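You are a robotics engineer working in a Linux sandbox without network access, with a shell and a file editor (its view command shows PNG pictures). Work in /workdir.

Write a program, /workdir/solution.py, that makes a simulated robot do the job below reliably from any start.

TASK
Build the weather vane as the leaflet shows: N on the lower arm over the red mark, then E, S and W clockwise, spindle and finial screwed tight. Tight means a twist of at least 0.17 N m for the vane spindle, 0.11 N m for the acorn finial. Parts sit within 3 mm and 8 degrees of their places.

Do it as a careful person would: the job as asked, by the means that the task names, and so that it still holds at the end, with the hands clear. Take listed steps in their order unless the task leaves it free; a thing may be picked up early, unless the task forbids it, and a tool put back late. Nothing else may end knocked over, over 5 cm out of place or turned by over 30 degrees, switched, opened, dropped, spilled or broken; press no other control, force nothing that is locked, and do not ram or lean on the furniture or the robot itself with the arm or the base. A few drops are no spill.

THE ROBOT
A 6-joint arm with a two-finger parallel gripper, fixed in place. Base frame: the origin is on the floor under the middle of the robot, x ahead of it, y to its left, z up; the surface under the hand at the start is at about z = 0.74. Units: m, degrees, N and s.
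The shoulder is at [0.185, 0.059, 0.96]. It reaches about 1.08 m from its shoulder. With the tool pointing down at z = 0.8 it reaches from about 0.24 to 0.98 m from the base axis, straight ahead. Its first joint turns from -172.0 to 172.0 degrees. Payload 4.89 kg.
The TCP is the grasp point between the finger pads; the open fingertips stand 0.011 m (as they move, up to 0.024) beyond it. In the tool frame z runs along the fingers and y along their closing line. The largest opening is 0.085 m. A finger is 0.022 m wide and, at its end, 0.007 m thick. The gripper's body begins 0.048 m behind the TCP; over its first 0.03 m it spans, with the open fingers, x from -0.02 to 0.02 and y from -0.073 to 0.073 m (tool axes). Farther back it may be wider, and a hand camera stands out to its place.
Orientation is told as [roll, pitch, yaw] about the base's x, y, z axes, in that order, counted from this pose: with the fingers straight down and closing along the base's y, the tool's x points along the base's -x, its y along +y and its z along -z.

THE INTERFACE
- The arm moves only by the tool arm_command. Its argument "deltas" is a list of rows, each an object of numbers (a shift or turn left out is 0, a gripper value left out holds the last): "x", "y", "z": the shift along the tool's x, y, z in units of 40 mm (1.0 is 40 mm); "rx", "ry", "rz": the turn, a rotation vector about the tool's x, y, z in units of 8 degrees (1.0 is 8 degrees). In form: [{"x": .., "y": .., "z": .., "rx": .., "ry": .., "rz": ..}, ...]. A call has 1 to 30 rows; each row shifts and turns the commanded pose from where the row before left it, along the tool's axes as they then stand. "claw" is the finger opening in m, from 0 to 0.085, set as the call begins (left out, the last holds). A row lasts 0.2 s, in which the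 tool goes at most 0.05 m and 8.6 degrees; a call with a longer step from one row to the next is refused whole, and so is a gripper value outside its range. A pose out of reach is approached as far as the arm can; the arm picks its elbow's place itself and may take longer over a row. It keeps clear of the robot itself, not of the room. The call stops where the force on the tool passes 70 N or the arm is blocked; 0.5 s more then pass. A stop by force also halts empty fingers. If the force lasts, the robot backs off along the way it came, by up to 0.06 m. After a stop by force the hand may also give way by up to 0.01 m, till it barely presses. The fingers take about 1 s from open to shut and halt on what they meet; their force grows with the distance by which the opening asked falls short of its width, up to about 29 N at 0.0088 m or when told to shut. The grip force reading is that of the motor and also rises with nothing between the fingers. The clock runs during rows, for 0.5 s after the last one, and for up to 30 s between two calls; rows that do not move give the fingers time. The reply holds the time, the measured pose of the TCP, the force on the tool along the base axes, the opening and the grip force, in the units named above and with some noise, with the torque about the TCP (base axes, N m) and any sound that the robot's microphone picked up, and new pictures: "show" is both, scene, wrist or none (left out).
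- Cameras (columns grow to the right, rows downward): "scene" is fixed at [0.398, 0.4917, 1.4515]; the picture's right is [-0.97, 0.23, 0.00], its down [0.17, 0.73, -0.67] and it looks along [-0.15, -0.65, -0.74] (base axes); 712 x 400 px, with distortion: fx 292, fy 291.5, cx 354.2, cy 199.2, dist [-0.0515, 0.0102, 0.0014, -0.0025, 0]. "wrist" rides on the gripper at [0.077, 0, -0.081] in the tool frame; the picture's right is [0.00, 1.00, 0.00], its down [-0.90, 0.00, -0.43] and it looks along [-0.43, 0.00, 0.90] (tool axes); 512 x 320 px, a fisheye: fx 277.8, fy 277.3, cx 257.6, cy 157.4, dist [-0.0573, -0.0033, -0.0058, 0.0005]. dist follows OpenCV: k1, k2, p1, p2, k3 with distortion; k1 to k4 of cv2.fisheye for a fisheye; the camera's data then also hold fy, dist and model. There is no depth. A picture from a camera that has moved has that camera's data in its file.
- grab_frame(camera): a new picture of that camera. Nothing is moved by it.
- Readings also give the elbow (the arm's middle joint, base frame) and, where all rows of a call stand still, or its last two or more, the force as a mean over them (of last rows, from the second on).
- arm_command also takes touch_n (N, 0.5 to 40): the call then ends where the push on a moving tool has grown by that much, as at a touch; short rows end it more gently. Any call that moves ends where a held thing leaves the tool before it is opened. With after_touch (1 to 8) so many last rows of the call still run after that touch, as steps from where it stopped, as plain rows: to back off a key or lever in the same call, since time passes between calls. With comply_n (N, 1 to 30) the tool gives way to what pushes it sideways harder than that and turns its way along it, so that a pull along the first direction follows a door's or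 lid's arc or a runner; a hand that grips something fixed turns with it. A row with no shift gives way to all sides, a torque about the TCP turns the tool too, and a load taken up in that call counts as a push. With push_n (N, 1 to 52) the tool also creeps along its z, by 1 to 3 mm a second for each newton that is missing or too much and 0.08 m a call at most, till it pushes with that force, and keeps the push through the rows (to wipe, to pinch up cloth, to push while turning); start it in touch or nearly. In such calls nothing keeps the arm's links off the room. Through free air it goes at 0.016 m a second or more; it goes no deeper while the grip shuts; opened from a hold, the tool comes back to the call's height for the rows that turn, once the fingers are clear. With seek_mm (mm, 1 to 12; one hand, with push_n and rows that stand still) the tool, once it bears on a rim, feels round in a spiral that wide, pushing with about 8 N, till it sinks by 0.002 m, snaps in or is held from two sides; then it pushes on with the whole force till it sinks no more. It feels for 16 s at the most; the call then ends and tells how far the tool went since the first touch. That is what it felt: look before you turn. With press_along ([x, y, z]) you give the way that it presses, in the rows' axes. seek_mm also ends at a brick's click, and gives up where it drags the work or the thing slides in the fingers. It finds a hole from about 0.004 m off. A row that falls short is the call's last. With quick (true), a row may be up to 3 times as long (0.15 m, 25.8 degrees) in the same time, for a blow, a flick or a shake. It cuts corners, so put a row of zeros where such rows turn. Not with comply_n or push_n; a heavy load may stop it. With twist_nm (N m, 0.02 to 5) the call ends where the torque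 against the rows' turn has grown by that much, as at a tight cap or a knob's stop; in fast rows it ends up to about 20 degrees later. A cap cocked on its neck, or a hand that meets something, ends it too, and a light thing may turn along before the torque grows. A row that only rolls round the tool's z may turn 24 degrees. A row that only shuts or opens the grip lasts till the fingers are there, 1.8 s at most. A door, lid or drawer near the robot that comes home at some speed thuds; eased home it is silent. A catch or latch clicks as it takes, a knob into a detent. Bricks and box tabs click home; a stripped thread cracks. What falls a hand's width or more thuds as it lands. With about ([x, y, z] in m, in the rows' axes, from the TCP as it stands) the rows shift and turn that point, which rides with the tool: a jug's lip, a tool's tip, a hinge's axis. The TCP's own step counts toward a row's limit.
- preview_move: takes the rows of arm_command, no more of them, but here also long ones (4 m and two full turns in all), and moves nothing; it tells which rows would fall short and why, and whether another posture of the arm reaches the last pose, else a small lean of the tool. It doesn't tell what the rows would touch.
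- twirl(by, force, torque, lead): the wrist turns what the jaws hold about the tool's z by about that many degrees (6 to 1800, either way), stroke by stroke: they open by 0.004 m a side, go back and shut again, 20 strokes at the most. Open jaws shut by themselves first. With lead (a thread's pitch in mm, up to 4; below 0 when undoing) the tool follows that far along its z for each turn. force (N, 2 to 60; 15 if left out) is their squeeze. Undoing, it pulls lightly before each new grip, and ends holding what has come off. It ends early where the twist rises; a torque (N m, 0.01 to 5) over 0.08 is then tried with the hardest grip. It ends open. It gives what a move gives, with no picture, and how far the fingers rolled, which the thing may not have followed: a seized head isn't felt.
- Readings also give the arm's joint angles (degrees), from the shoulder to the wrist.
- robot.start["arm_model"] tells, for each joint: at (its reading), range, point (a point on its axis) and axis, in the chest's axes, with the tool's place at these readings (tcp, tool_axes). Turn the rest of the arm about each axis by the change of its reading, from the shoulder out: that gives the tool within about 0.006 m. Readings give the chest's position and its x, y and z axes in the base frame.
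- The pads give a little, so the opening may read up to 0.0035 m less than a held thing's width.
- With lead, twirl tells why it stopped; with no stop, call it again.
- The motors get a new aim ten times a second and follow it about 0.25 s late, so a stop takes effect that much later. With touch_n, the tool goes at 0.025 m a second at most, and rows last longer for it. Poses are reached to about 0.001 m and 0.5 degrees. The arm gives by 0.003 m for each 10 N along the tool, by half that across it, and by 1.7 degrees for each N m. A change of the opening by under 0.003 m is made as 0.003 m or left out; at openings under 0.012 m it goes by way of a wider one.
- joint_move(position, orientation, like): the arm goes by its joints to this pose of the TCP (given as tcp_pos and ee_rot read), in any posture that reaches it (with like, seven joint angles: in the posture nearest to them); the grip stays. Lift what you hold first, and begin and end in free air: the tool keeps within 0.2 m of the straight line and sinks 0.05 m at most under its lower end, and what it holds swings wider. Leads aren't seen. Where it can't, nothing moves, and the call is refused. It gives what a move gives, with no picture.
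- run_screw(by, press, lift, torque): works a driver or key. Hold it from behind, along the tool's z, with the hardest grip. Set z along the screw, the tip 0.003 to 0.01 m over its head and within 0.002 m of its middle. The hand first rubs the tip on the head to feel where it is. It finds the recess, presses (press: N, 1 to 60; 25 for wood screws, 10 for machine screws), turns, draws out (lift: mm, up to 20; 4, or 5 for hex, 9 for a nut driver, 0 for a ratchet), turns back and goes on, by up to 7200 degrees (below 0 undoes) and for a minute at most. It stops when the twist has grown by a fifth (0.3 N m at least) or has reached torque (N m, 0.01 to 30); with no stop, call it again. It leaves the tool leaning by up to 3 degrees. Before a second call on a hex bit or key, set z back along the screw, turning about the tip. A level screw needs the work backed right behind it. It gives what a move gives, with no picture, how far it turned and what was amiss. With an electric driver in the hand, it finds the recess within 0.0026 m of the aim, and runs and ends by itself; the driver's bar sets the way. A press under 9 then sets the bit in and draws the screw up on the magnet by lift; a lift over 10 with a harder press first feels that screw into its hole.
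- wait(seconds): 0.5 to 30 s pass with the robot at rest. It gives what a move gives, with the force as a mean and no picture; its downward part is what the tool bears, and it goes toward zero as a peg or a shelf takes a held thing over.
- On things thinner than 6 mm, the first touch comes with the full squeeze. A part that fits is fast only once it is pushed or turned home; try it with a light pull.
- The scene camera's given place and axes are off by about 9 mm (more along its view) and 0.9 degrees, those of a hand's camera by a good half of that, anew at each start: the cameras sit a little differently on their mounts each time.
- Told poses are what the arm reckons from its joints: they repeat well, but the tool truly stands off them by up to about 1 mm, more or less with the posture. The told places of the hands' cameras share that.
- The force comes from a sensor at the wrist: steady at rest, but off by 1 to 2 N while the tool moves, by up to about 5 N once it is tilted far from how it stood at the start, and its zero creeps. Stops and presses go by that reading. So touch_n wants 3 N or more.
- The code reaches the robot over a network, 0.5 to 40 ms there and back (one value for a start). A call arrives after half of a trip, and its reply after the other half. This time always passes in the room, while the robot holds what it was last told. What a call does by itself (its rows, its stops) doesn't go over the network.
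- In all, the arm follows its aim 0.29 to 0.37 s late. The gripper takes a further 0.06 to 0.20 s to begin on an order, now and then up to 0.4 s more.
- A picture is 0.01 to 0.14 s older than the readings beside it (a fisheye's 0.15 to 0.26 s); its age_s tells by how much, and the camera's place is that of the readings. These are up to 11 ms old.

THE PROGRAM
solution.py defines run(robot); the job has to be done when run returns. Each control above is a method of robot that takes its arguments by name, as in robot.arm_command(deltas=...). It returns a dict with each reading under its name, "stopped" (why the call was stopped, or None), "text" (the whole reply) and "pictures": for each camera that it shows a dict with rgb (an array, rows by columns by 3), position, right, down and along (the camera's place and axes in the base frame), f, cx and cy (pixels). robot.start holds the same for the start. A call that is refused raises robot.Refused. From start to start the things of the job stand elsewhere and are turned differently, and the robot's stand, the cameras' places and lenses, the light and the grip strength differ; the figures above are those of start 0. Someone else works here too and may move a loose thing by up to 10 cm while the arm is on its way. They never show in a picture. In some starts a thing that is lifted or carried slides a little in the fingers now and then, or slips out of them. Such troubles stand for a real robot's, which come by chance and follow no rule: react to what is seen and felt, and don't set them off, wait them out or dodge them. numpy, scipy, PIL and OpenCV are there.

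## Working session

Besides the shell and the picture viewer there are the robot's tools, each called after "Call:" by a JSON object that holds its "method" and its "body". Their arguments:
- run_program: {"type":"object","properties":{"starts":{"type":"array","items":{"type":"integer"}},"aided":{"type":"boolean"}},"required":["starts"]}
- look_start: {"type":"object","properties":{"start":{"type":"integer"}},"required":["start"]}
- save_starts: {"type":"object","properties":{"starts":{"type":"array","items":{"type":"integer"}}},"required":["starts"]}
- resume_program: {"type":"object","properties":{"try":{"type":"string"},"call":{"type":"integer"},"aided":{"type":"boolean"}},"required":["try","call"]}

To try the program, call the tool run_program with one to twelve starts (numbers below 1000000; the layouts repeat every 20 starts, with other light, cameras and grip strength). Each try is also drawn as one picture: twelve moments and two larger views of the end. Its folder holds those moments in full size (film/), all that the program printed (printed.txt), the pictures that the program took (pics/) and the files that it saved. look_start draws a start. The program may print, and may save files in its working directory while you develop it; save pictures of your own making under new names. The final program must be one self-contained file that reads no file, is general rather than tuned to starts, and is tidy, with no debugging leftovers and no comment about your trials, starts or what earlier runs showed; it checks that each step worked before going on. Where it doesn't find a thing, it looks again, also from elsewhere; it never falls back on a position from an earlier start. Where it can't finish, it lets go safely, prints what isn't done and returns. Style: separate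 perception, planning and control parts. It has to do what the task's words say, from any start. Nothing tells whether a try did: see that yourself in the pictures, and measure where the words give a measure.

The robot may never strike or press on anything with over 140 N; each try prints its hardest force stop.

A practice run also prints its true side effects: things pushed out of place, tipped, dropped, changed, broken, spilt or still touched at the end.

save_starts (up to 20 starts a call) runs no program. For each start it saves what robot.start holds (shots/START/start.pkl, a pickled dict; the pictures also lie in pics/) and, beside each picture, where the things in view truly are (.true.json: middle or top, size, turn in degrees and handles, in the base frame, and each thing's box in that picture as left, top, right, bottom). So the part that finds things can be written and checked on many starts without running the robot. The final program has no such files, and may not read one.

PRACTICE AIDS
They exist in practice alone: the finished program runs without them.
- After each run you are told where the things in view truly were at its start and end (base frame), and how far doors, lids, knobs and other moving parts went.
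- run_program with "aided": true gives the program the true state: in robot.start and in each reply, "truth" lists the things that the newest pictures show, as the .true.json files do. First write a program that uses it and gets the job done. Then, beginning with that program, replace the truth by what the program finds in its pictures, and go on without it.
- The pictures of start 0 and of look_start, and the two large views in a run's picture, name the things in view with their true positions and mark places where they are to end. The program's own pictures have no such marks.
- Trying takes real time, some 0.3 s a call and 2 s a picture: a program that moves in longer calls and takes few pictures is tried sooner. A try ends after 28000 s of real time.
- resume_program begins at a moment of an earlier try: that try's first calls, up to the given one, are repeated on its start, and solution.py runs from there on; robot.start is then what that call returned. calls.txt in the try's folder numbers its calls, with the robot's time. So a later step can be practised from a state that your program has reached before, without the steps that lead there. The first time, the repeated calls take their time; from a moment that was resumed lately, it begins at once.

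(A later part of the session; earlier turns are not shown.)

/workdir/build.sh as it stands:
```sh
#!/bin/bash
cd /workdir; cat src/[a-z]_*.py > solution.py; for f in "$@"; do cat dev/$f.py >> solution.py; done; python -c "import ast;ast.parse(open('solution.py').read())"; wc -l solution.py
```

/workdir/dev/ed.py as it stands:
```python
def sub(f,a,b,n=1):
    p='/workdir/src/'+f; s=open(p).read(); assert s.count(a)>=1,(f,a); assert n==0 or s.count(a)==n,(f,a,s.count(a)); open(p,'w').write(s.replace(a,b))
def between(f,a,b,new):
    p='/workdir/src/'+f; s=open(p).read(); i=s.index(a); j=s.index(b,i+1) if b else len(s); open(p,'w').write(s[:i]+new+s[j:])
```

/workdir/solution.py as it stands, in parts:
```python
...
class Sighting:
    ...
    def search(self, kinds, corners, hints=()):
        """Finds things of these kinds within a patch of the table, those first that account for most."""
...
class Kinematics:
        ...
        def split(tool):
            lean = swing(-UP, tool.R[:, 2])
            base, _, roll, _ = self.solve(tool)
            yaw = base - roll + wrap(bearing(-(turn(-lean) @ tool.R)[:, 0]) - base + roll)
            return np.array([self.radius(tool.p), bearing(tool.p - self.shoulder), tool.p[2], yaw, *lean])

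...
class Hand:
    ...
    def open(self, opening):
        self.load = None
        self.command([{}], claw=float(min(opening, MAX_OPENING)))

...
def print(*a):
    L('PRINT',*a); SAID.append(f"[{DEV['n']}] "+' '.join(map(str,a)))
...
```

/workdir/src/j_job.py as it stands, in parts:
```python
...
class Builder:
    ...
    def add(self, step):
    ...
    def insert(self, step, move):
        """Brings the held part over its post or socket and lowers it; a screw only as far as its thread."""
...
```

```bash
cd /workdir; cat src/h_hand.py src/i_scout.py
```

```text
# ======================================================================================================================
# Control
# ======================================================================================================================

class Trouble(Exception):
    """A step did not go as planned; the job recovers and tries again."""


class OutOfReach(Trouble):
    """The arm could not get to a pose."""


class NoWay(Trouble):
    """The hand has no way to take a part."""


class Lost(Trouble):
    """A part is nowhere to be seen, so that trying again is of no use."""


class Hand:
    """The arm and its gripper: moves, grips, feels and takes pictures."""

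    def __init__(self, robot):
        self.robot, self.load, self.held_width = robot, None, 0.0
        self.take(robot.start)

    def take(self, reply):
        self.reply, self.opening = reply, reply["width"]
        turned = Rotation.from_euler("xyz", reply["ee_rot"], degrees=True).as_matrix()
        self.pose = Pose(reply["tcp_pos"], turned @ FINGERS_DOWN)

    @property
    def carried(self):
        """The held part where it is reckoned to be."""
        return Thing(self.load.kind, self.pose * self.load.pose) if self.load else None

    def command(self, rows, **options):
        """Sends rows; tells whether they ran to their end. Any stop that was not asked for is trouble."""
        try:
            self.take(self.robot.arm_command(deltas=rows, **options))
        except self.robot.Refused as refusal:
            raise Trouble(f"a move was refused: {refusal}")
        if self.load and self.opening < max(0.6 * self.held_width, 1.5 * MM):
            name, self.load = self.load.kind.name, None
            raise Trouble(f"the {name} left the fingers")
        if "out of reach" in self.reply["text"]:
            raise OutOfReach("a pose was out of reach")
        if self.reply["stopped"] and not {"touch_n", "push_n", "twist_nm"} & set(options):
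            raise Trouble(f"a move stopped: {self.reply['stopped']}")
        return not self.reply["stopped"]

    def follow(self, way, step=None, **options):
        """Goes through poses in rows of at most step, easing in and out; tells whether it got to the end."""
        step, spin = step or (0.024 if self.load else 0.04), 5.5 if self.load else 7.5
        way = [self.pose] + list(way)
        cost = np.cumsum([0] + [max(d / step, angle / spin, 1e-6) for d, angle in map(Pose.gap, way, way[1:])])

        def pose_at(c):
            i = min(np.searchsorted(cost, c, "right"), len(way) - 1)
            a, b, share = way[i - 1], way[i], (c - cost[i - 1]) / (cost[i] - cost[i - 1])
            return Pose(a.p + (b.p - a.p) * share, a.R @ turn(rotvec_of(a.R.T @ b.R) * share))

        legs = np.linspace(0, cost[-1], int(cost[-1] // 26) + 2)
        for begin, end in zip(legs, legs[1:]):
            count = int(np.ceil(end - begin)) + (2 if end - begin > 1 else 0)
            pace = np.minimum(np.minimum(np.arange(1, count + 1), np.arange(count, 0, -1)), 3.0)
            poses = [self.pose] + [pose_at(c) for c in begin + (end - begin) * np.cumsum(pace) / pace.sum()]
            steps = [a.inverse() * b for a, b in zip(poses, poses[1:])]
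            rows = [dict(zip(("x", "y", "z", "rx", "ry", "rz"), map(float, (*s.p / 0.04, *rotvec_of(s.R) / 8))))
                    for s in steps]
            if not self.command(rows, **options):
                return False
        return True

    def settle(self, pose):
        """Takes out what the last move left of the way to a pose."""
        for _ in range(4):
            distance, angle = self.pose.gap(pose)
            if distance < 0.6 * MM and angle < 0.5:
                break
            self.follow([pose])

    def feel(self, pose, force):
        """Goes slowly toward a pose; tells whether it got there without a touch."""
        return self.follow([pose], step=4 * MM, touch_n=force)

    def arrive(self, pose):
        """Goes to a pose exactly, unless something is touched on the way."""
        if self.follow([pose], 0.01, touch_n=4):
            self.settle(pose)

    def descend(self, z):
        """Goes straight down to a height; tells whether it got there without a touch."""
        return self.feel(self.pose.raised(z - self.pose.p[2]), 4)

    def seek(self):
        """Pushes the held part straight down and feels round; tells whether it found its hole."""
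        self.command([{}] * 3, push_n=6, seek_mm=4, press_along=[float(v) for v in -self.pose.R[2]])
        return "held from two sides" in self.reply["text"]

    def pivot(self, angle, axis):
        """Turns a little about the upright line through a point."""
        about = self.pose.inverse()(np.append(axis[:2], self.pose.p[2]))
        self.command([dict(zip(("rx", "ry", "rz"), map(float, self.pose.R[2] * angle / 8)))], about=about.tolist())

    def open(self, opening):
        self.load = None
        self.command([{}], claw=float(min(opening, MAX_OPENING)))

    def close(self):
        """Shuts the fingers; gives the width at which they halt."""
        self.command([{}], claw=0.0)
        return self.opening

    def shut(self, width, load=None, slack=5 * MM):
        """Shuts the fingers on something that should be this wide, or narrower by the slack."""
        if not max(width - slack, 1.5 * MM) < self.close() < width + 3 * MM:
            raise Trouble(f"the fingers shut to {self.opening / MM:.0f} mm, not to {width / MM:.0f} mm")
        self.load, self.held_width = load, self.opening

    def twirl(self, angle, torque, pitch):
        """Screws what stands between the fingers clockwise; gives why it stopped early, or None."""
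        self.load = None
        try:
            self.take(self.robot.twirl(by=angle, force=30, torque=torque, lead=pitch))
        except self.robot.Refused as refusal:
            raise Trouble(f"a turn was refused: {refusal}")
        return self.reply["stopped"]

    def twist(self, axis):
        """The torque on the hand about the upright line through a point."""
        return self.reply["ft_torque"][2] + np.cross(self.pose.p - axis, self.reply["contact_force"])[2]

    def resting_twist(self, axis):
        values = []
        for _ in range(4):
            self.take(self.robot.wait(seconds=0.5))
            values.append(self.twist(axis))
        return float(np.mean(values))

    def picture(self):
        self.command([{}], show="wrist")
        return Picture(self.reply["pictures"]["wrist"], self.pose, self.opening, self.carried)


class Scout:
    """Takes the hand about the table and keeps the knowledge of the bench up to date."""
    SWEEP_Z = 1.11
    FOOT_VIEWS = ((0.33, 0, -25, (0, 8)), (0.3, 80, -10, (15, 10)), (0.3, 140, -25, (-25, 8)),
                  (0.3, -70, -15, (-20, 10)), (0.3, -150, -25, (25, 8)), (0.29, -100, 10, (0, 12)),
                  (0.3, 0, 10, (10, 10)))
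    HIGH_VIEWS = ((0.36, -60, -5), (0.36, 0, -15), (0.36, 60, -5))
    WIDE_VIEWS = ((0.42, 0, -15), (0.42, 70, -5), (0.42, -70, -5))
    SLANTED_VIEWS = ((0.25, -80, 25), (0.25, 0, 25), (0.25, 80, 25))

    def __init__(self, hand, planner, bench):
        self.hand, self.planner, self.bench, self.arm = hand, planner, bench, planner.arm
        self.mount_error, self.wood = np.zeros(6), None

    def space(self):
        return Space(self.arm, self.bench.things())

    def azimuth(self, point):
        return bearing(point - self.arm.shoulder)

    def go(self, tool, opening=None):
        """Travels to a pose, clear of all that is known; empty fingers go to the opening on the way."""
        hand, options = self.hand, {} if opening is None else {"claw": float(opening)}
        way = self.planner.way(hand.pose, tool, self.space(), max(hand.opening, opening or 0.0), hand.load)
        try:
            hand.follow(way, **options)
        except OutOfReach:
            self.planner.failed.append(tool)
            raise

    def snap(self):
        picture = self.hand.picture()
        picture.mount(self.mount_error, 10)
        picture.develop(self.wood)
        return picture

    def look(self, target, views):
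        """Pictures of a point, from views given as distance, yaw against the way out from the robot, and tilt."""
        pictures = []
        for distance, yaw, tilt, *aim in views:
            opening = self.hand.opening if self.hand.load else MAX_OPENING
            tool = self.planner.view(target, distance, self.azimuth(target) + yaw, tilt, self.space(), opening, *aim)
            if tool:
                with suppress(OutOfReach):
                    self.go(tool, None if self.hand.load else opening)
                    pictures.append(self.snap())
        return pictures

    def rise(self):
        hand = self.hand
        hand.follow([self.arm.drawn_in(hand.pose.raised(max(0.0, self.SWEEP_Z - hand.pose.p[2])))])

    def sweep(self, radius):
        """Pictures from high up, all round the arm's reach."""
        hand, pictures = self.hand, []
        self.rise()
        for azimuth in sorted((-85, -62, -39, -16, 7), reverse=self.azimuth(hand.pose.p) > -39):
            place = self.arm.shoulder * (1, 1, 0) + heading(azimuth) * radius + UP * self.SWEEP_Z
            hand.follow(self.arm.glide(hand.pose, Pose(place, hand_rotation(azimuth, -12))))
            pictures.append(hand.picture())
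            pictures[-1].mount(self.mount_error, 18)
        return pictures

    def get_bearings(self):
        """Finds the table, the leaflet and the foot, and calibrates the camera on the foot."""
        bench, start, pictures = self.bench, self.hand.pose.p, []
        for radius in (0.68, 0.5, 0.78):
            pictures += self.sweep(radius)
            self.wood = wood_colour(pictures)
            if self.read_table(pictures, start) and bench.find_foot(pictures) and bench.fixed:
                break
        if not bench.foot:
            raise Trouble("the foot was not found")
        foot, close = bench.foot, self.calibrate_camera()
        for picture in pictures:
            picture.mount(self.mount_error, 10)
        self.read_table(pictures + close, start)
        self.survey(pictures + close if foot.gap(bench.foot)[0] < 0.03 else close)

    def calibrate_camera(self):
        """Looks at the foot from all sides, for the camera's mount and for the red mark; gives the pictures."""
        bench = self.bench
        for _ in range(4):
            pictures = self.look(bench.foot.p + UP * 0.012, self.FOOT_VIEWS)
            bench.face_mark(pictures)
            self.mount_error, foot, misfit = calibrate(bench.foot, pictures)
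            if misfit < 0.5 and Sighting(pictures, bench.table, []).judge(Thing(MARK, foot)).contrast > 0.5:
                bench.foot = foot
                return pictures
            self.mount_error = np.zeros(6)
            bench.find_foot(self.look(bench.foot.p, self.WIDE_VIEWS))
        raise Trouble("the camera could not be calibrated")

    def read_table(self, pictures, start):
        for picture in pictures:
            picture.develop(self.wood)
        self.bench.table, self.bench.fixed = find_table(pictures, start), []
        if self.bench.table is not None:
            self.bench.find_leaflet(pictures)
        return self.bench.table is not None

    def relocate_foot(self):
        """Looks for the foot after it has gone from its place; gives how far it went."""
        bench, foot = self.bench, self.bench.foot
        for views in (self.WIDE_VIEWS, self.HIGH_VIEWS):
            pictures = self.look(bench.foot.p, views)
            if bench.find_foot(pictures) and bench.track_foot(pictures):
                return foot.gap(bench.foot)[0]
            bench.foot = foot
        raise Trouble("the foot was lost from sight")

    def survey(self, pictures=(), distance=0.35, yaw=0.0):
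        """Looks over all of the table that is in reach, and finds every loose thing anew."""
        bench, pictures = self.bench, list(pictures)
        boards = [thing.cloud[:, :2] for thing in bench.fixed if thing.kind is LEAFLET]
        for row, radius in enumerate(np.arange(0.4, 1.0, distance / 2)):
            for azimuth in np.arange(-105, 40, np.degrees(0.62 * distance / radius))[::1 if row % 2 else -1]:
                target = np.append((self.arm.shoulder + heading(azimuth) * radius)[:2], TABLE_Z)
                if inside(bench.table, target, -0.01) and not any(inside(board, target, 0.0) for board in boards):
                    pictures += self.look(target, [(distance, yaw, -15, (0, 5))])
        if not bench.track_foot(pictures[-16:]) and self.relocate_foot() > 0.03:
            return self.survey((), distance, yaw)
        bench.find_leaflet(pictures)
        bench.update(pictures, bench.table, bench.loose + [t for t in bench.fixed if t.kind in FIXTURES])
        self.read_letters()

    def read_letters(self):
        """Tells the letters apart by looking along the rack at their faces."""
        bench = self.bench
        racks = [thing for thing in bench.fixed if thing.kind is RACK]
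        if racks and any(step.kind in LETTERS and step not in bench.built for step in STEPS):
            rack = racks[0]
            pictures = [picture for x in (-0.09, 0.0, 0.09)
                        for picture in self.look(rack.pose((x, 0, 0.045)), [self.face_on(rack)])]
            near = [t for t in bench.loose if t.kind in LETTERS and np.linalg.norm(t.middle - rack.middle) < 0.15]
            bench.update(pictures, patch(rack.middle, 0.15), near)

    def face_on(self, thing):
        across = wrap(2 * (thing.pose.yaw + 90 - self.azimuth(thing.middle))) / 2
        return 0.23, across, 25

    def examine(self, thing):
        """Looks closely at a loose part; gives it as it is found there, or None."""
        distance = max(0.22, 1.9 * thing.kind.radius)
        views = [(distance, -50, 5), (distance, 50, 5)]
        if thing.kind in LETTERS and thing.pose.lean < 20:
            views = [(0.22, self.face_on(thing)[1] + side, 22) for side in (-25, 25)]
        elif thing.kind.tone == "iron" and np.linalg.norm(thing.middle - self.bench.foot.p) < 0.09:
            views = self.SLANTED_VIEWS
        elif thing.kind.bore and thing.pose.lean > 20:
            views += self.SLANTED_VIEWS
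        self.bench.update(self.look(thing.middle, views), patch(thing.middle, 0.12 + thing.kind.radius), [thing])
        found = self.bench.nearest(thing.kind, thing.middle)
        return found if found and np.linalg.norm(found.middle - thing.middle) < 0.03 else None

    def look_around(self, point, views=HIGH_VIEWS):
        """Searches the neighbourhood of a point for whatever is missing."""
        target = np.append(point[:2], TABLE_Z)
        self.bench.update(self.look(target, views), patch(target, 0.3))

    def inspect(self, step, swivel=0):
        """Looks at a part on the vane from two sides; gives it as it is seen there, or None."""
        target = step.thing(self.bench.foot).middle
        distance = max(0.24, 2.2 * step.kind.radius)
        side = wrap(2 * (self.bench.foot.yaw + step.yaw + 90 - self.azimuth(target))) / 2
        yaws = (-75, 75) if step.kind.round else (side - 25, side + 25)
        pictures = self.look(target, [(distance, yaw + swivel, 20) for yaw in yaws])
        if not self.bench.track_foot(pictures):
            self.relocate_foot()
        return self.bench.seen_on_vane(step, pictures)
```

```bash
cd /workdir; cat src/j_job.py
```

```text
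# ======================================================================================================================
# The job
# ======================================================================================================================

class Builder:
    """Builds the vane step by step, checks each step and tries again where one went wrong."""
    ATTEMPTS = 12

    def __init__(self, robot):
        self.hand, self.bench = Hand(robot), Bench()
        self.planner = Planner(Kinematics(robot.start))
        self.scout = Scout(self.hand, self.planner, self.bench)
        self.tight, self.done, self.straight = [], [], {}

    def build(self):
        try:
            self.scout.get_bearings()
        except Trouble as trouble:
            print(f"Looking over the table: {trouble}.")
            self.scout.get_bearings()
        for step in STEPS:
            self.persist(step)
            self.done.append(step)
            for play in STRAIGHTEN_AFTER.get(step.kind, ()):
                self.straight[play.kind] = self.straighten(play)

    def left_to_do(self):
        return [f"fit the {step.kind.name}" for step in STEPS if step not in self.done] \
            + [f"set the {kind.name} straight" for kind, straight in self.straight.items() if not straight]

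    def persist(self, step):
        for attempt in range(self.ATTEMPTS):
            try:
                if attempt:
                    self.recover(step)
                return self.complete(step)
            except Lost:
                raise
            except Trouble as trouble:
                print(f"The {step.kind.name}: {trouble}.")
        raise Trouble(f"the {step.kind.name} could not be fitted")

    def complete(self, step):
        if step not in self.bench.built:
            self.add(step)
        seen = self.on_vane(step)
        if not seen:
            self.bench.built.remove(step)
            raise Trouble("it is not on the vane")
        if seen.pose.p[2] - step.thing(self.bench.foot).pose.p[2] > 3 * MM:
            self.reseat(step, seen)
            raise Trouble("it sat too high")
        if step.tight and step not in self.tight:
            self.tighten(step)

    def add(self, step):
        if step.kind is ARM:
            self.clear_the_way(step)
        thing, move = self.prepare(step)
        self.pick(thing, move.grasp)
        self.insert(step, move)
        self.bench.built.append(step)
        if step.tight:
            self.screw(step)
        self.let_go(move.grasp.opening)

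    def on_vane(self, step):
        """The part as it is found on the vane, or None. The iron washer does not show on the iron arms: it is felt."""
        if step.kind is not WASHER:
            return self.scout.inspect(step) or self.scout.inspect(step, 40)
        washer = step.thing(self.bench.foot)
        grasp = next(self.planner.clear_grasps(washer, self.space_without(step)), None)
        if not grasp:
            raise Trouble("there is no room to feel for it")
        found = self.feel_for(grasp, grasp.width + 0.018)
        self.let_go(grasp.width + 0.018)
        return washer if found else None

    def feel_for(self, grasp, opening):
        """Shuts the fingers where a part may lie; tells whether they halt at its width."""
        self.scout.go(grasp.hover, opening)
        self.hand.feel(grasp.tool.raised(2 * MM), 5)
        return abs(self.hand.close() - grasp.width) < 4 * MM

    def space_without(self, step):
        bench = self.bench
        return Space(self.planner.arm, bench.fixed + bench.loose + bench.vane([s for s in bench.built if s != step]))

    def recover(self, step):
        """Gets the hand empty and clear, and looks for what it may have lost."""
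        hand, bench = self.hand, self.bench
        if hand.load:
            return self.put_back()
        point = hand.pose.p
        self.let_go(hand.opening + 0.01)
        if step.kind in bench.missing() and step not in bench.built \
                and np.linalg.norm((point - step.thing(bench.foot).pose.p)[:2]) < 0.05 and self.on_vane(step):
            bench.built.append(step)
        else:
            self.scout.look_around(point)

    def finish(self):
        """Leaves the hand empty and high above the table."""
        for action in (self.put_back, self.scout.rise):
            try:
                action()
            except Trouble as trouble:
                print(f"While clearing the hand: {trouble}.")

    # Finding a part and making it ready.

    def find(self, kind):
        """The part of a kind that lies nearest to the foot, freshly examined."""
        bench, searches = self.bench, self.searches(kind)
        for _ in range(14):
            guess = bench.nearest(kind, bench.foot.p)
            if guess:
                thing = self.scout.examine(guess)
                if thing:
                    return thing
                if kind in bench.missing():
                    self.scout.look_around(guess.middle)
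            elif next(searches, "none left") == "none left":
                break
        raise Lost(f"the {kind.name} was not found")

    def searches(self, kind):
        """Ever more thorough searches for a missing part, also under the long ones."""
        yield self.scout.look_around(self.bench.foot.p, self.scout.SLANTED_VIEWS)
        yield self.scout.look_around(self.bench.foot.p)
        yield self.scout.survey()
        if kind is WASHER:
            self.comb_arms()
            yield self.scout.look_around(self.bench.foot.p, self.scout.SLANTED_VIEWS)
        for cover in [thing for thing in self.bench.loose if thing.kind in (ARROW, ARM)]:
            cover = self.scout.examine(cover) if cover in self.bench.loose else None
            if cover:
                self.set_aside(cover)
                yield self.scout.look_around(cover.middle)
        yield self.scout.survey((), 0.26, 50)
        yield self.scout.survey((), 0.26, -50)

    def comb_arms(self):
        """Feels along the tops of the arms for the iron washer, and puts it on the table if it lies there."""
        hand = self.hand
        for grasp in self.planner.arm_probes(self.bench.vane(), self.scout.space()):
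            if self.feel_for(grasp, 0.06):
                hand.shut(grasp.width, grasp.load)
                hand.follow([grasp.hover], 6 * MM)
                return self.put_back()
            hand.open(0.06)
            hand.follow([grasp.hover], 0.012)

    def move_to_vane(self, thing, step, space):
        """Screws go on with the hand upright, and only a fallen letter goes on straight from lying."""
        if thing.kind in LETTERS:
            slide, most_tilt = 0.0, 50.0
        elif thing.pose.lean > 35:
            return None
        else:
            slide, most_tilt = (0.0, 1.0) if step.tight else (max(0.0, step.entry - step.seat - 20) * MM, 35.0)
        return self.planner.move(thing, step.goals(self.bench.foot), space, slide, most_tilt)

    def prepare(self, step):
        """Finds the part and a move that takes it to the vane; stands it up or frees it first if need be."""
        for _ in range(5):
            thing = self.find(step.kind)
            move = self.move_to_vane(thing, step, self.scout.space())
            if move:
                return thing, move
            self.set_aside(thing)
        raise Trouble("no way to take it was found")

    def set_aside(self, thing, depth=0):
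        """Puts a part on open table, as upright as it can get; what is in the way of that is set aside instead."""
        bench, planner, space = self.bench, self.planner, self.scout.space()
        rests = (0, *sorted(rest for rest in thing.kind.rests + thing.kind.tips if 0 < rest < thing.rest), thing.rest)
        for rest in dict.fromkeys(thing.kind.rests if thing.kind in LETTERS and thing.rest == 0 else rests):
            spots = planner.free_spots(thing, rest, bench)
            move = planner.move(thing, spots, space) or planner.move(thing, spots, space, 9 * MM, 58.0)
            if move:
                self.pick(thing, move.grasp)
                return self.put_down(move)
        covered = any(other in bench.loose for other in space.without(thing).lying_on(thing))
        move = None if covered else planner.drag(thing, space, bench.table)
        if move:
            return self.drag(thing, move)
        blockers = planner.blockers(thing, space, bench.loose)
        if not blockers or depth > 1:
            raise NoWay(f"the {thing.kind.name} cannot be reached")
        blocker = self.scout.examine(blockers[0])
        if blocker:
            self.set_aside(blocker, depth + 1)

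    def clear_the_way(self, step):
        """Sets aside the later parts that the vane's arms would keep the hand from."""
        bench = self.bench
        for later in STEPS[STEPS.index(step) + 1:]:
            space = Space(self.planner.arm, bench.vane(STEPS[:STEPS.index(later)]))
            for thing in [t for t in bench.loose if t.kind is later.kind and t.kind is not ARM]:
                if np.linalg.norm(thing.middle - bench.foot.p) > 0.2 + thing.kind.radius:
                    continue
                if self.move_to_vane(thing, later, space) if thing.kind in LETTERS else \
                        self.planner.easy_to_take(thing, space):
                    continue
                thing = self.scout.examine(thing)
                if thing:
                    with suppress(NoWay):
                        self.set_aside(thing)

    # Handling.

    def pick(self, thing, grasp):
        """Takes a part and lifts it clear."""
        hand = self.hand
        self.take(thing, grasp)
        space, cloud = self.scout.space(), hand.carried.cloud
        lift = next((h for h in np.arange(0.02, 0.14, 0.01) if space.distance(cloud + UP * h) > 0.01), 0.03)
        hand.follow([self.planner.arm.drawn_in(hand.pose.raised(lift))], 6 * MM)

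    def drag(self, thing, move):
        """Takes a part and draws it out level; where it catches, it is left."""
        hand, grasp = self.hand, move.grasp
        self.take(thing, grasp)
        lifted = hand.pose.raised(self.planner.DRAG_HEIGHT)
        try:
            if not hand.follow([lifted, lifted.shifted((move.goal.p - thing.pose.p) * (1, 1, 0))], 5 * MM, touch_n=4):
                raise Trouble(f"the {thing.kind.name} caught on something")
        except Trouble:
            hand.open(grasp.opening)
            way_out = self.planner.exit(hand.pose, grasp.opening, self.scout.space(), 0.035, True)
            hand.follow([way_out] if way_out else [lifted, grasp.hover], 0.01)
            raise
        self.set_down(move)

    def take(self, thing, grasp):
        """Takes hold of a loose part after a last look from close by."""
        self.scout.go(grasp.hover, grasp.opening)
        shift = self.bench.last_look(thing, self.scout.snap())
        if shift is None:
            raise Trouble(f"the {thing.kind.name} is no longer where it was")
        self.take_hold(replace(grasp, tool=shift * grasp.tool))
        self.bench.loose.remove(thing)

    def take_hold(self, grasp):
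        """Comes in on a part by feel and shuts the fingers on it; failing that, the hand goes back."""
        hand, tool = self.hand, grasp.tool
        try:
            near = tool.shifted(unit(grasp.hover.p - tool.p) * 0.022)
            if not (hand.follow([near], 0.015, touch_n=6) and hand.feel(tool, 5)) and hand.pose.gap(tool)[0] > 2 * MM:
                raise Trouble("the fingers met something on their way down")
            hand.settle(tool)
            hand.shut(grasp.width, grasp.load, grasp.width if grasp.loose else 5 * MM)
        except Trouble:
            self.planner.failed.append(tool)
            hand.open(grasp.opening)
            hand.follow([grasp.hover], 0.01)
            raise

    def put_down(self, move):
        self.scout.go(move.grasp.tool_for(move.goal).raised(0.035))
        self.set_down(move)

    def set_down(self, move):
        """Lowers the held part onto the table or into the rack, and lets go."""
        kind, tool = move.grasp.load.kind, move.grasp.tool_for(move.goal)
        if kind in LETTERS and move.goal.lean < 20:
            self.lower(tool, 15 * MM)
        else:
            self.hand.feel(tool.raised(move.short or -4 * MM), 3.5)
        self.bench.loose.append(Thing(kind, move.goal))
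        self.let_go(move.grasp.opening)

    def put_back(self):
        """Puts down whatever the hand holds, on the nearest free spot."""
        hand = self.hand
        if hand.load:
            thing, space = hand.carried, self.scout.space()
            grasp = Grasp(hand.pose, hand.load, hand.opening, hand.opening + 0.018, 0.0)
            for rest in sorted(thing.kind.rests, key=lambda rest: rest != thing.rest):
                for goal in self.planner.free_spots(thing, rest, self.bench):
                    for _, short in self.planner.release(grasp, goal, space, 0.015, 60.0):
                        return self.put_down(Move(grasp, goal, short))
            raise Trouble(f"there is no place to put the {thing.kind.name} down")

    def let_go(self, opening):
        hand = self.hand
        hand.open(opening)
        away = hand.pose.shifted(-0.02 * hand.pose.R[:, 2])
        hand.follow([away, self.planner.arm.drawn_in(away.raised(0.03))], 0.012)
        space = self.scout.space()
        rise = next((h for h in np.arange(0, 0.12, 0.02) if space.room(hand.pose.raised(h), MAX_OPENING) > 0.02), 0.0)
        if rise:
            hand.follow([self.planner.arm.drawn_in(hand.pose.raised(rise))], 0.02)

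    # Fitting.

    def insert(self, step, move):
        """Brings the held part over its post or socket and lowers it; a screw only as far as its thread."""
        on_foot = self.bench.foot.inverse() * move.grasp.tool_for(move.goal)
        depth = (step.entry - step.seat) * MM
        for _ in range(3):
            seated = self.line_up(on_foot, depth + 0.025)
            if self.set_on_thread(seated.raised(depth)) if step.tight else self.lower(seated, depth, move.short):
                return
            too_soon = self.hand.pose.p[2] - seated.p[2] - depth
            self.hand.follow([self.hand.pose.raised(0.025 + abs(too_soon))], 0.01)
            if too_soon > 0.012:
                break
        raise Trouble("it would not go home")

    def line_up(self, on_foot, height):
        """Hovers over the seat until a picture shows the foot where it is reckoned; gives the hand's seated pose."""
        for _ in range(4):
            foot = self.bench.foot
            self.scout.go((foot * on_foot).raised(height))
            if not self.bench.track_foot([self.scout.snap()]):
                self.scout.relocate_foot()
            elif self.bench.foot.gap(foot)[0] < 3 * MM:
                return self.bench.foot * on_foot
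        raise Trouble("the foot could not be made out")

    def lower(self, seated, depth, short=0.0):
        """Lowers the held part by feel, seeking its way where it catches; tells whether it went home.

        A part that has slid in the fingers bears on its seat early: that much is allowed once seeking gains nothing."""
        hand = self.hand
        hand.arrive(seated.raised(depth + 5 * MM))
        for _ in range(8):
            hand.descend(seated.p[2] + short - 1.5 * MM)
            caught = hand.pose.p[2]
            if caught - seated.p[2] < short + 3.5 * MM:
                return True
            hand.seek()
            sunk, height = caught - hand.pose.p[2], hand.pose.p[2] - seated.p[2]
            if sunk < 1.5 * MM or (sunk > depth - 2 * MM > 10 * MM):
                return height < short + 9 * MM
        return False

    def set_on_thread(self, entry):
        hand = self.hand
        hand.arrive(entry.raised(5 * MM))
        if hand.descend(entry.p[2] - 5 * MM):
            return False
        return hand.pose.p[2] < entry.p[2] - 0.5 * MM or hand.seek()

    def reseat(self, step, seen):
        """Takes hold of a part that sits too high on the vane, and works it down."""
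        seat = step.thing(self.bench.foot).pose
        move = self.planner.rework(seen, seat, self.space_without(step), 1.0 if step.tight else 50.0)
        if not move:
            raise Trouble("it sits too high, out of the fingers' reach")
        self.scout.go(move.grasp.hover, move.grasp.opening)
        self.take_hold(move.grasp)
        try:
            if step.tight:
                self.screw(step)
            else:
                self.hand.seek()
        finally:
            self.let_go(move.grasp.opening)

    def screw(self, step):
        """Runs a screw part down until the twist rises. The pads may also slip on it, which is not felt."""
        for _ in range(4):
            stop = self.hand.twirl(900, 1.6 * step.tight, 1.25)
            if stop:
                if "torque asked for" in stop:
                    self.tight.append(step)
                return

    def tighten(self, step):
        """Turns a screw part on until the twist is well above what is asked, or is all that the pads can give."""
        twists = []
        for margin in (1.5, 1.5, 1.25, 1.2, 1.15, 1.1, 1.05):
            twists = sorted(twists + self.wrench(step))[-3:]
            if np.mean(twists) > margin * step.tight:
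                return self.tight.append(step)
        raise Trouble("it is not tight yet")

    def wrench(self, step):
        """Takes a screw part by its thickest girth and turns it in small steps; gives the twist felt at each."""
        hand, axis = self.hand, self.bench.foot.p
        grasp = self.planner.wrench(step.thing(self.bench.foot), self.scout.space())
        if not grasp:
            raise Trouble("there is no room to tighten it")
        self.scout.go(grasp.tool.shifted(-0.07 * grasp.tool.R[:, 2]), grasp.opening)
        try:
            hand.feel(grasp.tool, 5)
            hand.settle(grasp.tool)
            zero, twists = hand.resting_twist(axis), []
            hand.shut(grasp.width)
            while len(twists) < 6 or (len(twists) < 12 and np.mean(twists[-3:]) < 1.7 * step.tight):
                hand.pivot(-4.3, axis)
                twists.append(hand.twist(axis) - zero)
            return twists
        finally:
            hand.open(grasp.opening)
            hand.follow([hand.pose.shifted(-0.07 * hand.pose.R[:, 2])], 0.012)

    def straighten(self, play):
        """Screwing drags the arms round on their square and swings the arrow; tells whether they are set straight."""
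        for _ in range(7):
            try:
                step = next((s for s in STEPS if s.kind is play.kind and self.turn_of(s) > play.allowed), None)
                if not step:
                    return True
                self.pinch(step, play)
            except Trouble as trouble:
                print(f"Setting the {play.kind.name} straight: {trouble}.")
        return False

    def turn_of(self, step):
        seen = self.scout.inspect(step) or self.scout.inspect(step, 40)
        return abs(wrap(seen.pose.yaw - step.thing(self.bench.foot).pose.yaw)) if seen else np.inf

    def pinch(self, step, play):
        """Closes the fingers where a part should lie, which brings it there."""
        hand, poses = self.hand, self.planner.aligner(play, step.thing(self.bench.foot).pose, self.scout.space())
        if not poses:
            raise Trouble("there is no room for the fingers")
        tool, hover = poses
        self.scout.go(hover, MAX_OPENING)
        try:
            if hand.feel(tool, 4):
                hand.settle(tool)
                hand.open(play.opening * MM)
        finally:
            hand.open(MAX_OPENING)
            hand.follow([hover], 0.012)


def run(robot):
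    builder = Builder(robot)
    try:
        builder.build()
    except Trouble as trouble:
        print(f"Stopped: {trouble}.")
    builder.finish()
    left = builder.left_to_do()
    print(f"Not done: {', '.join(left)}." if left else "The weather vane is built.")
```

```bash
cd /workdir; ls pics | head -80; ls start0/pics; ls runs | head -30; ls dev | head -120
```

```text
a.png
a608.png
a630.png
b.png
det0.png
det1.png
det10.png
det11.png
det13.png
det14.png
det16.png
det2.png
det5.png
det7.png
det8.png
det9.png
leaf.png
leaf0.png
leaf1.png
leaf2.png
leafm.png
m.png
n.png
s0_scene.png
s0_wrist.png
sheet0.png
sheet12.png
sheet16.png
sheet4.png
sheet8.png
x14.png
x17.png
x18.png
x20.png
000_scene.json
000_scene.png
000_wrist.json
000_wrist.png
002_start4
003_start0
004_start4
005_start4
006_start4
007_start4
008_start4
009_start4
010_start4
011_start4
012_start4
013_start4
014_start0
014_start1
014_start10
014_start11
014_start13
014_start14
014_start16
014_start2
014_start5
014_start7
014_start8
014_start9
015_start11
015_start3
016_start2
016_start9
017_start2
017_start3
balls.pkl
balls.py
cal.pkl
cal1.py
cal2.py
clean_v1.py
col1.py
col2.py
col_lib.py
det0.pkl
det1.pkl
det1.py
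det10.pkl
det11.pkl
det13.pkl
det14.pkl
det16.pkl
det2.pkl
det5.pkl
det7.pkl
det8.pkl
det9.pkl
dv.py
ed.py
ends.py
exp_tight.py
exp_twist.py
f1.txt
f2.txt
handpics.py
hooks.py
inject.py
kin.py
last.sh
lay0.pkl
lay1.pkl
lay10.pkl
lay11.pkl
lay12.pkl
lay13.pkl
lay14.pkl
lay15.pkl
lay16.pkl
lay17.pkl
lay18.pkl
lay19.pkl
lay2.pkl
lay3.pkl
lay4.pkl
lay5.pkl
lay6.pkl
lay7.pkl
lay8.pkl
lay9.pkl
lays0.pkl
lays1.pkl
lays10.pkl
lays11.pkl
lays12.pkl
lays13.pkl
lays14.pkl
lays15.pkl
lays16.pkl
lays17.pkl
lays18.pkl
lays19.pkl
lays2.pkl
lays3.pkl
lays4.pkl
lays5.pkl
lays6.pkl
lays7.pkl
lays8.pkl
lays9.pkl
leaf.py
leaf2.py
lg.sh
meas.py
mkresume.py
o1.txt
o2.txt
only_survey.py
resume.py
show.py
sim.py
sim2.py
sim3.py
src_v1
t.py
tw.py
tw2.py
x1.py
x10.py
x11.py
x12.py
x13.py
x14.py
x15.py
x16.py
x17.py
x18.py
x19.py
x2.py
x20.py
x21.py
x22.py
x23.py
x24.py
x25.py
x26.py
x27.py
x28.py
x29.py
x3.py
x30.py
x31.py
x32.py
x33.py
x34.py
x35.py
```

View /workdir/start0/pics/000_scene.png

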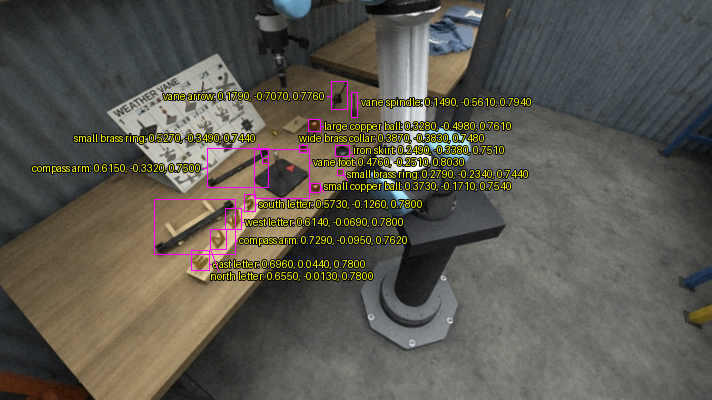

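View /workdir/pics/leafm.png

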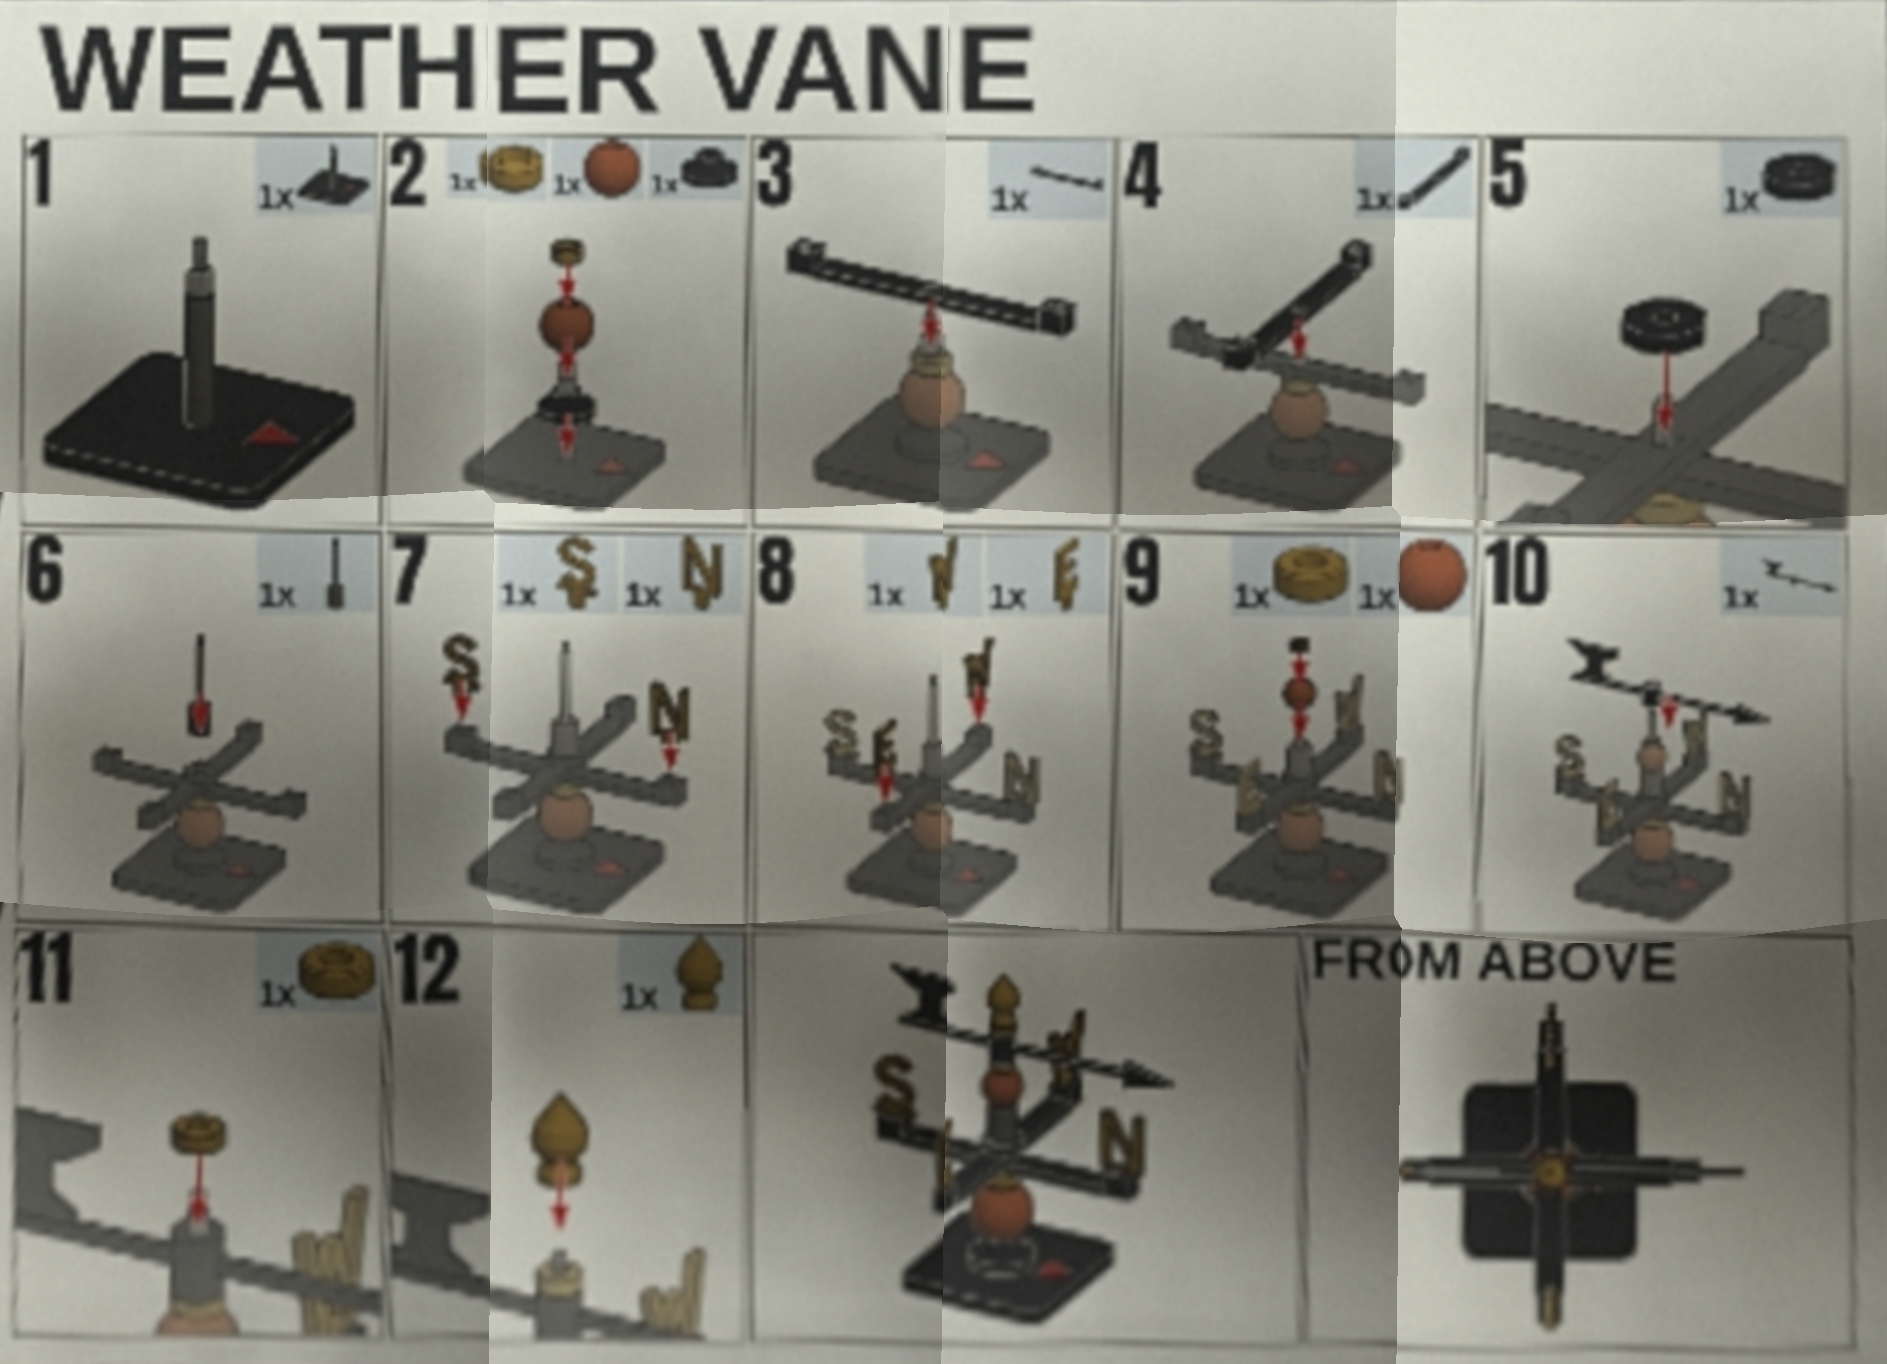

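```bash
cd /workdir; python3 - <<'E'
import sys; sys.path.insert(0,'dev')
from ed import sub
sub('src/j_job.py','''    except Trouble as trouble:
        print(f"Stopped: {trouble}.")''','''    except Exception as error:
        print(f"Stopped: {error}.")''') if False else None
s=open('src/j_job.py').read()
a='''    except Trouble as trouble:
        print(f"Stopped: {trouble}.")'''
b='''    except Exception as error:
        print(f"Stopped: {error}.")'''
assert s.count(a)==1
open('src/j_job.py','w').write(s.replace(a,b))
E
./build.sh; python3 -m pyflakes solution.py 2>&1 | head; python3 - <<'E'
import ast,re,collections
src=open('/workdir/solution.py').read()
t=ast.parse(src)
names=set()
for n in ast.walk(t):
    if isinstance(n,(ast.FunctionDef,ast.ClassDef)): names.add(n.name)
for n in t.body:
    if isinstance(n,ast.Assign):
        for x in ast.walk(n.targets[0]):
            if isinstance(x,ast.Name): names.add(x.id)
    if isinstance(n,(ast.Import,ast.ImportFrom)):
        for a in n.names: names.add(a.asname or a.name)
for n in sorted(names):
    if len(re.findall(r'\b'+n+r'\b',src))<2: print('once:',n)
print([ (i,l) for i,l in enumerate(src.split('\n')) if re.search(r'open\(.*[\'"]|pickle|truth|trial|start \d|debug',l)])
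E
cp solution.py dev/clean_v2.py; rm -rf dev/src_v2; cp -r src dev/src_v2; df -h /workdir | tail -1
```

```text
2301 solution.py
python3.13: No module named pyflakes
once: __call__
once: __mul__
once: run
[]
/dev/vda        252G  6.5G   75G   8% /
```

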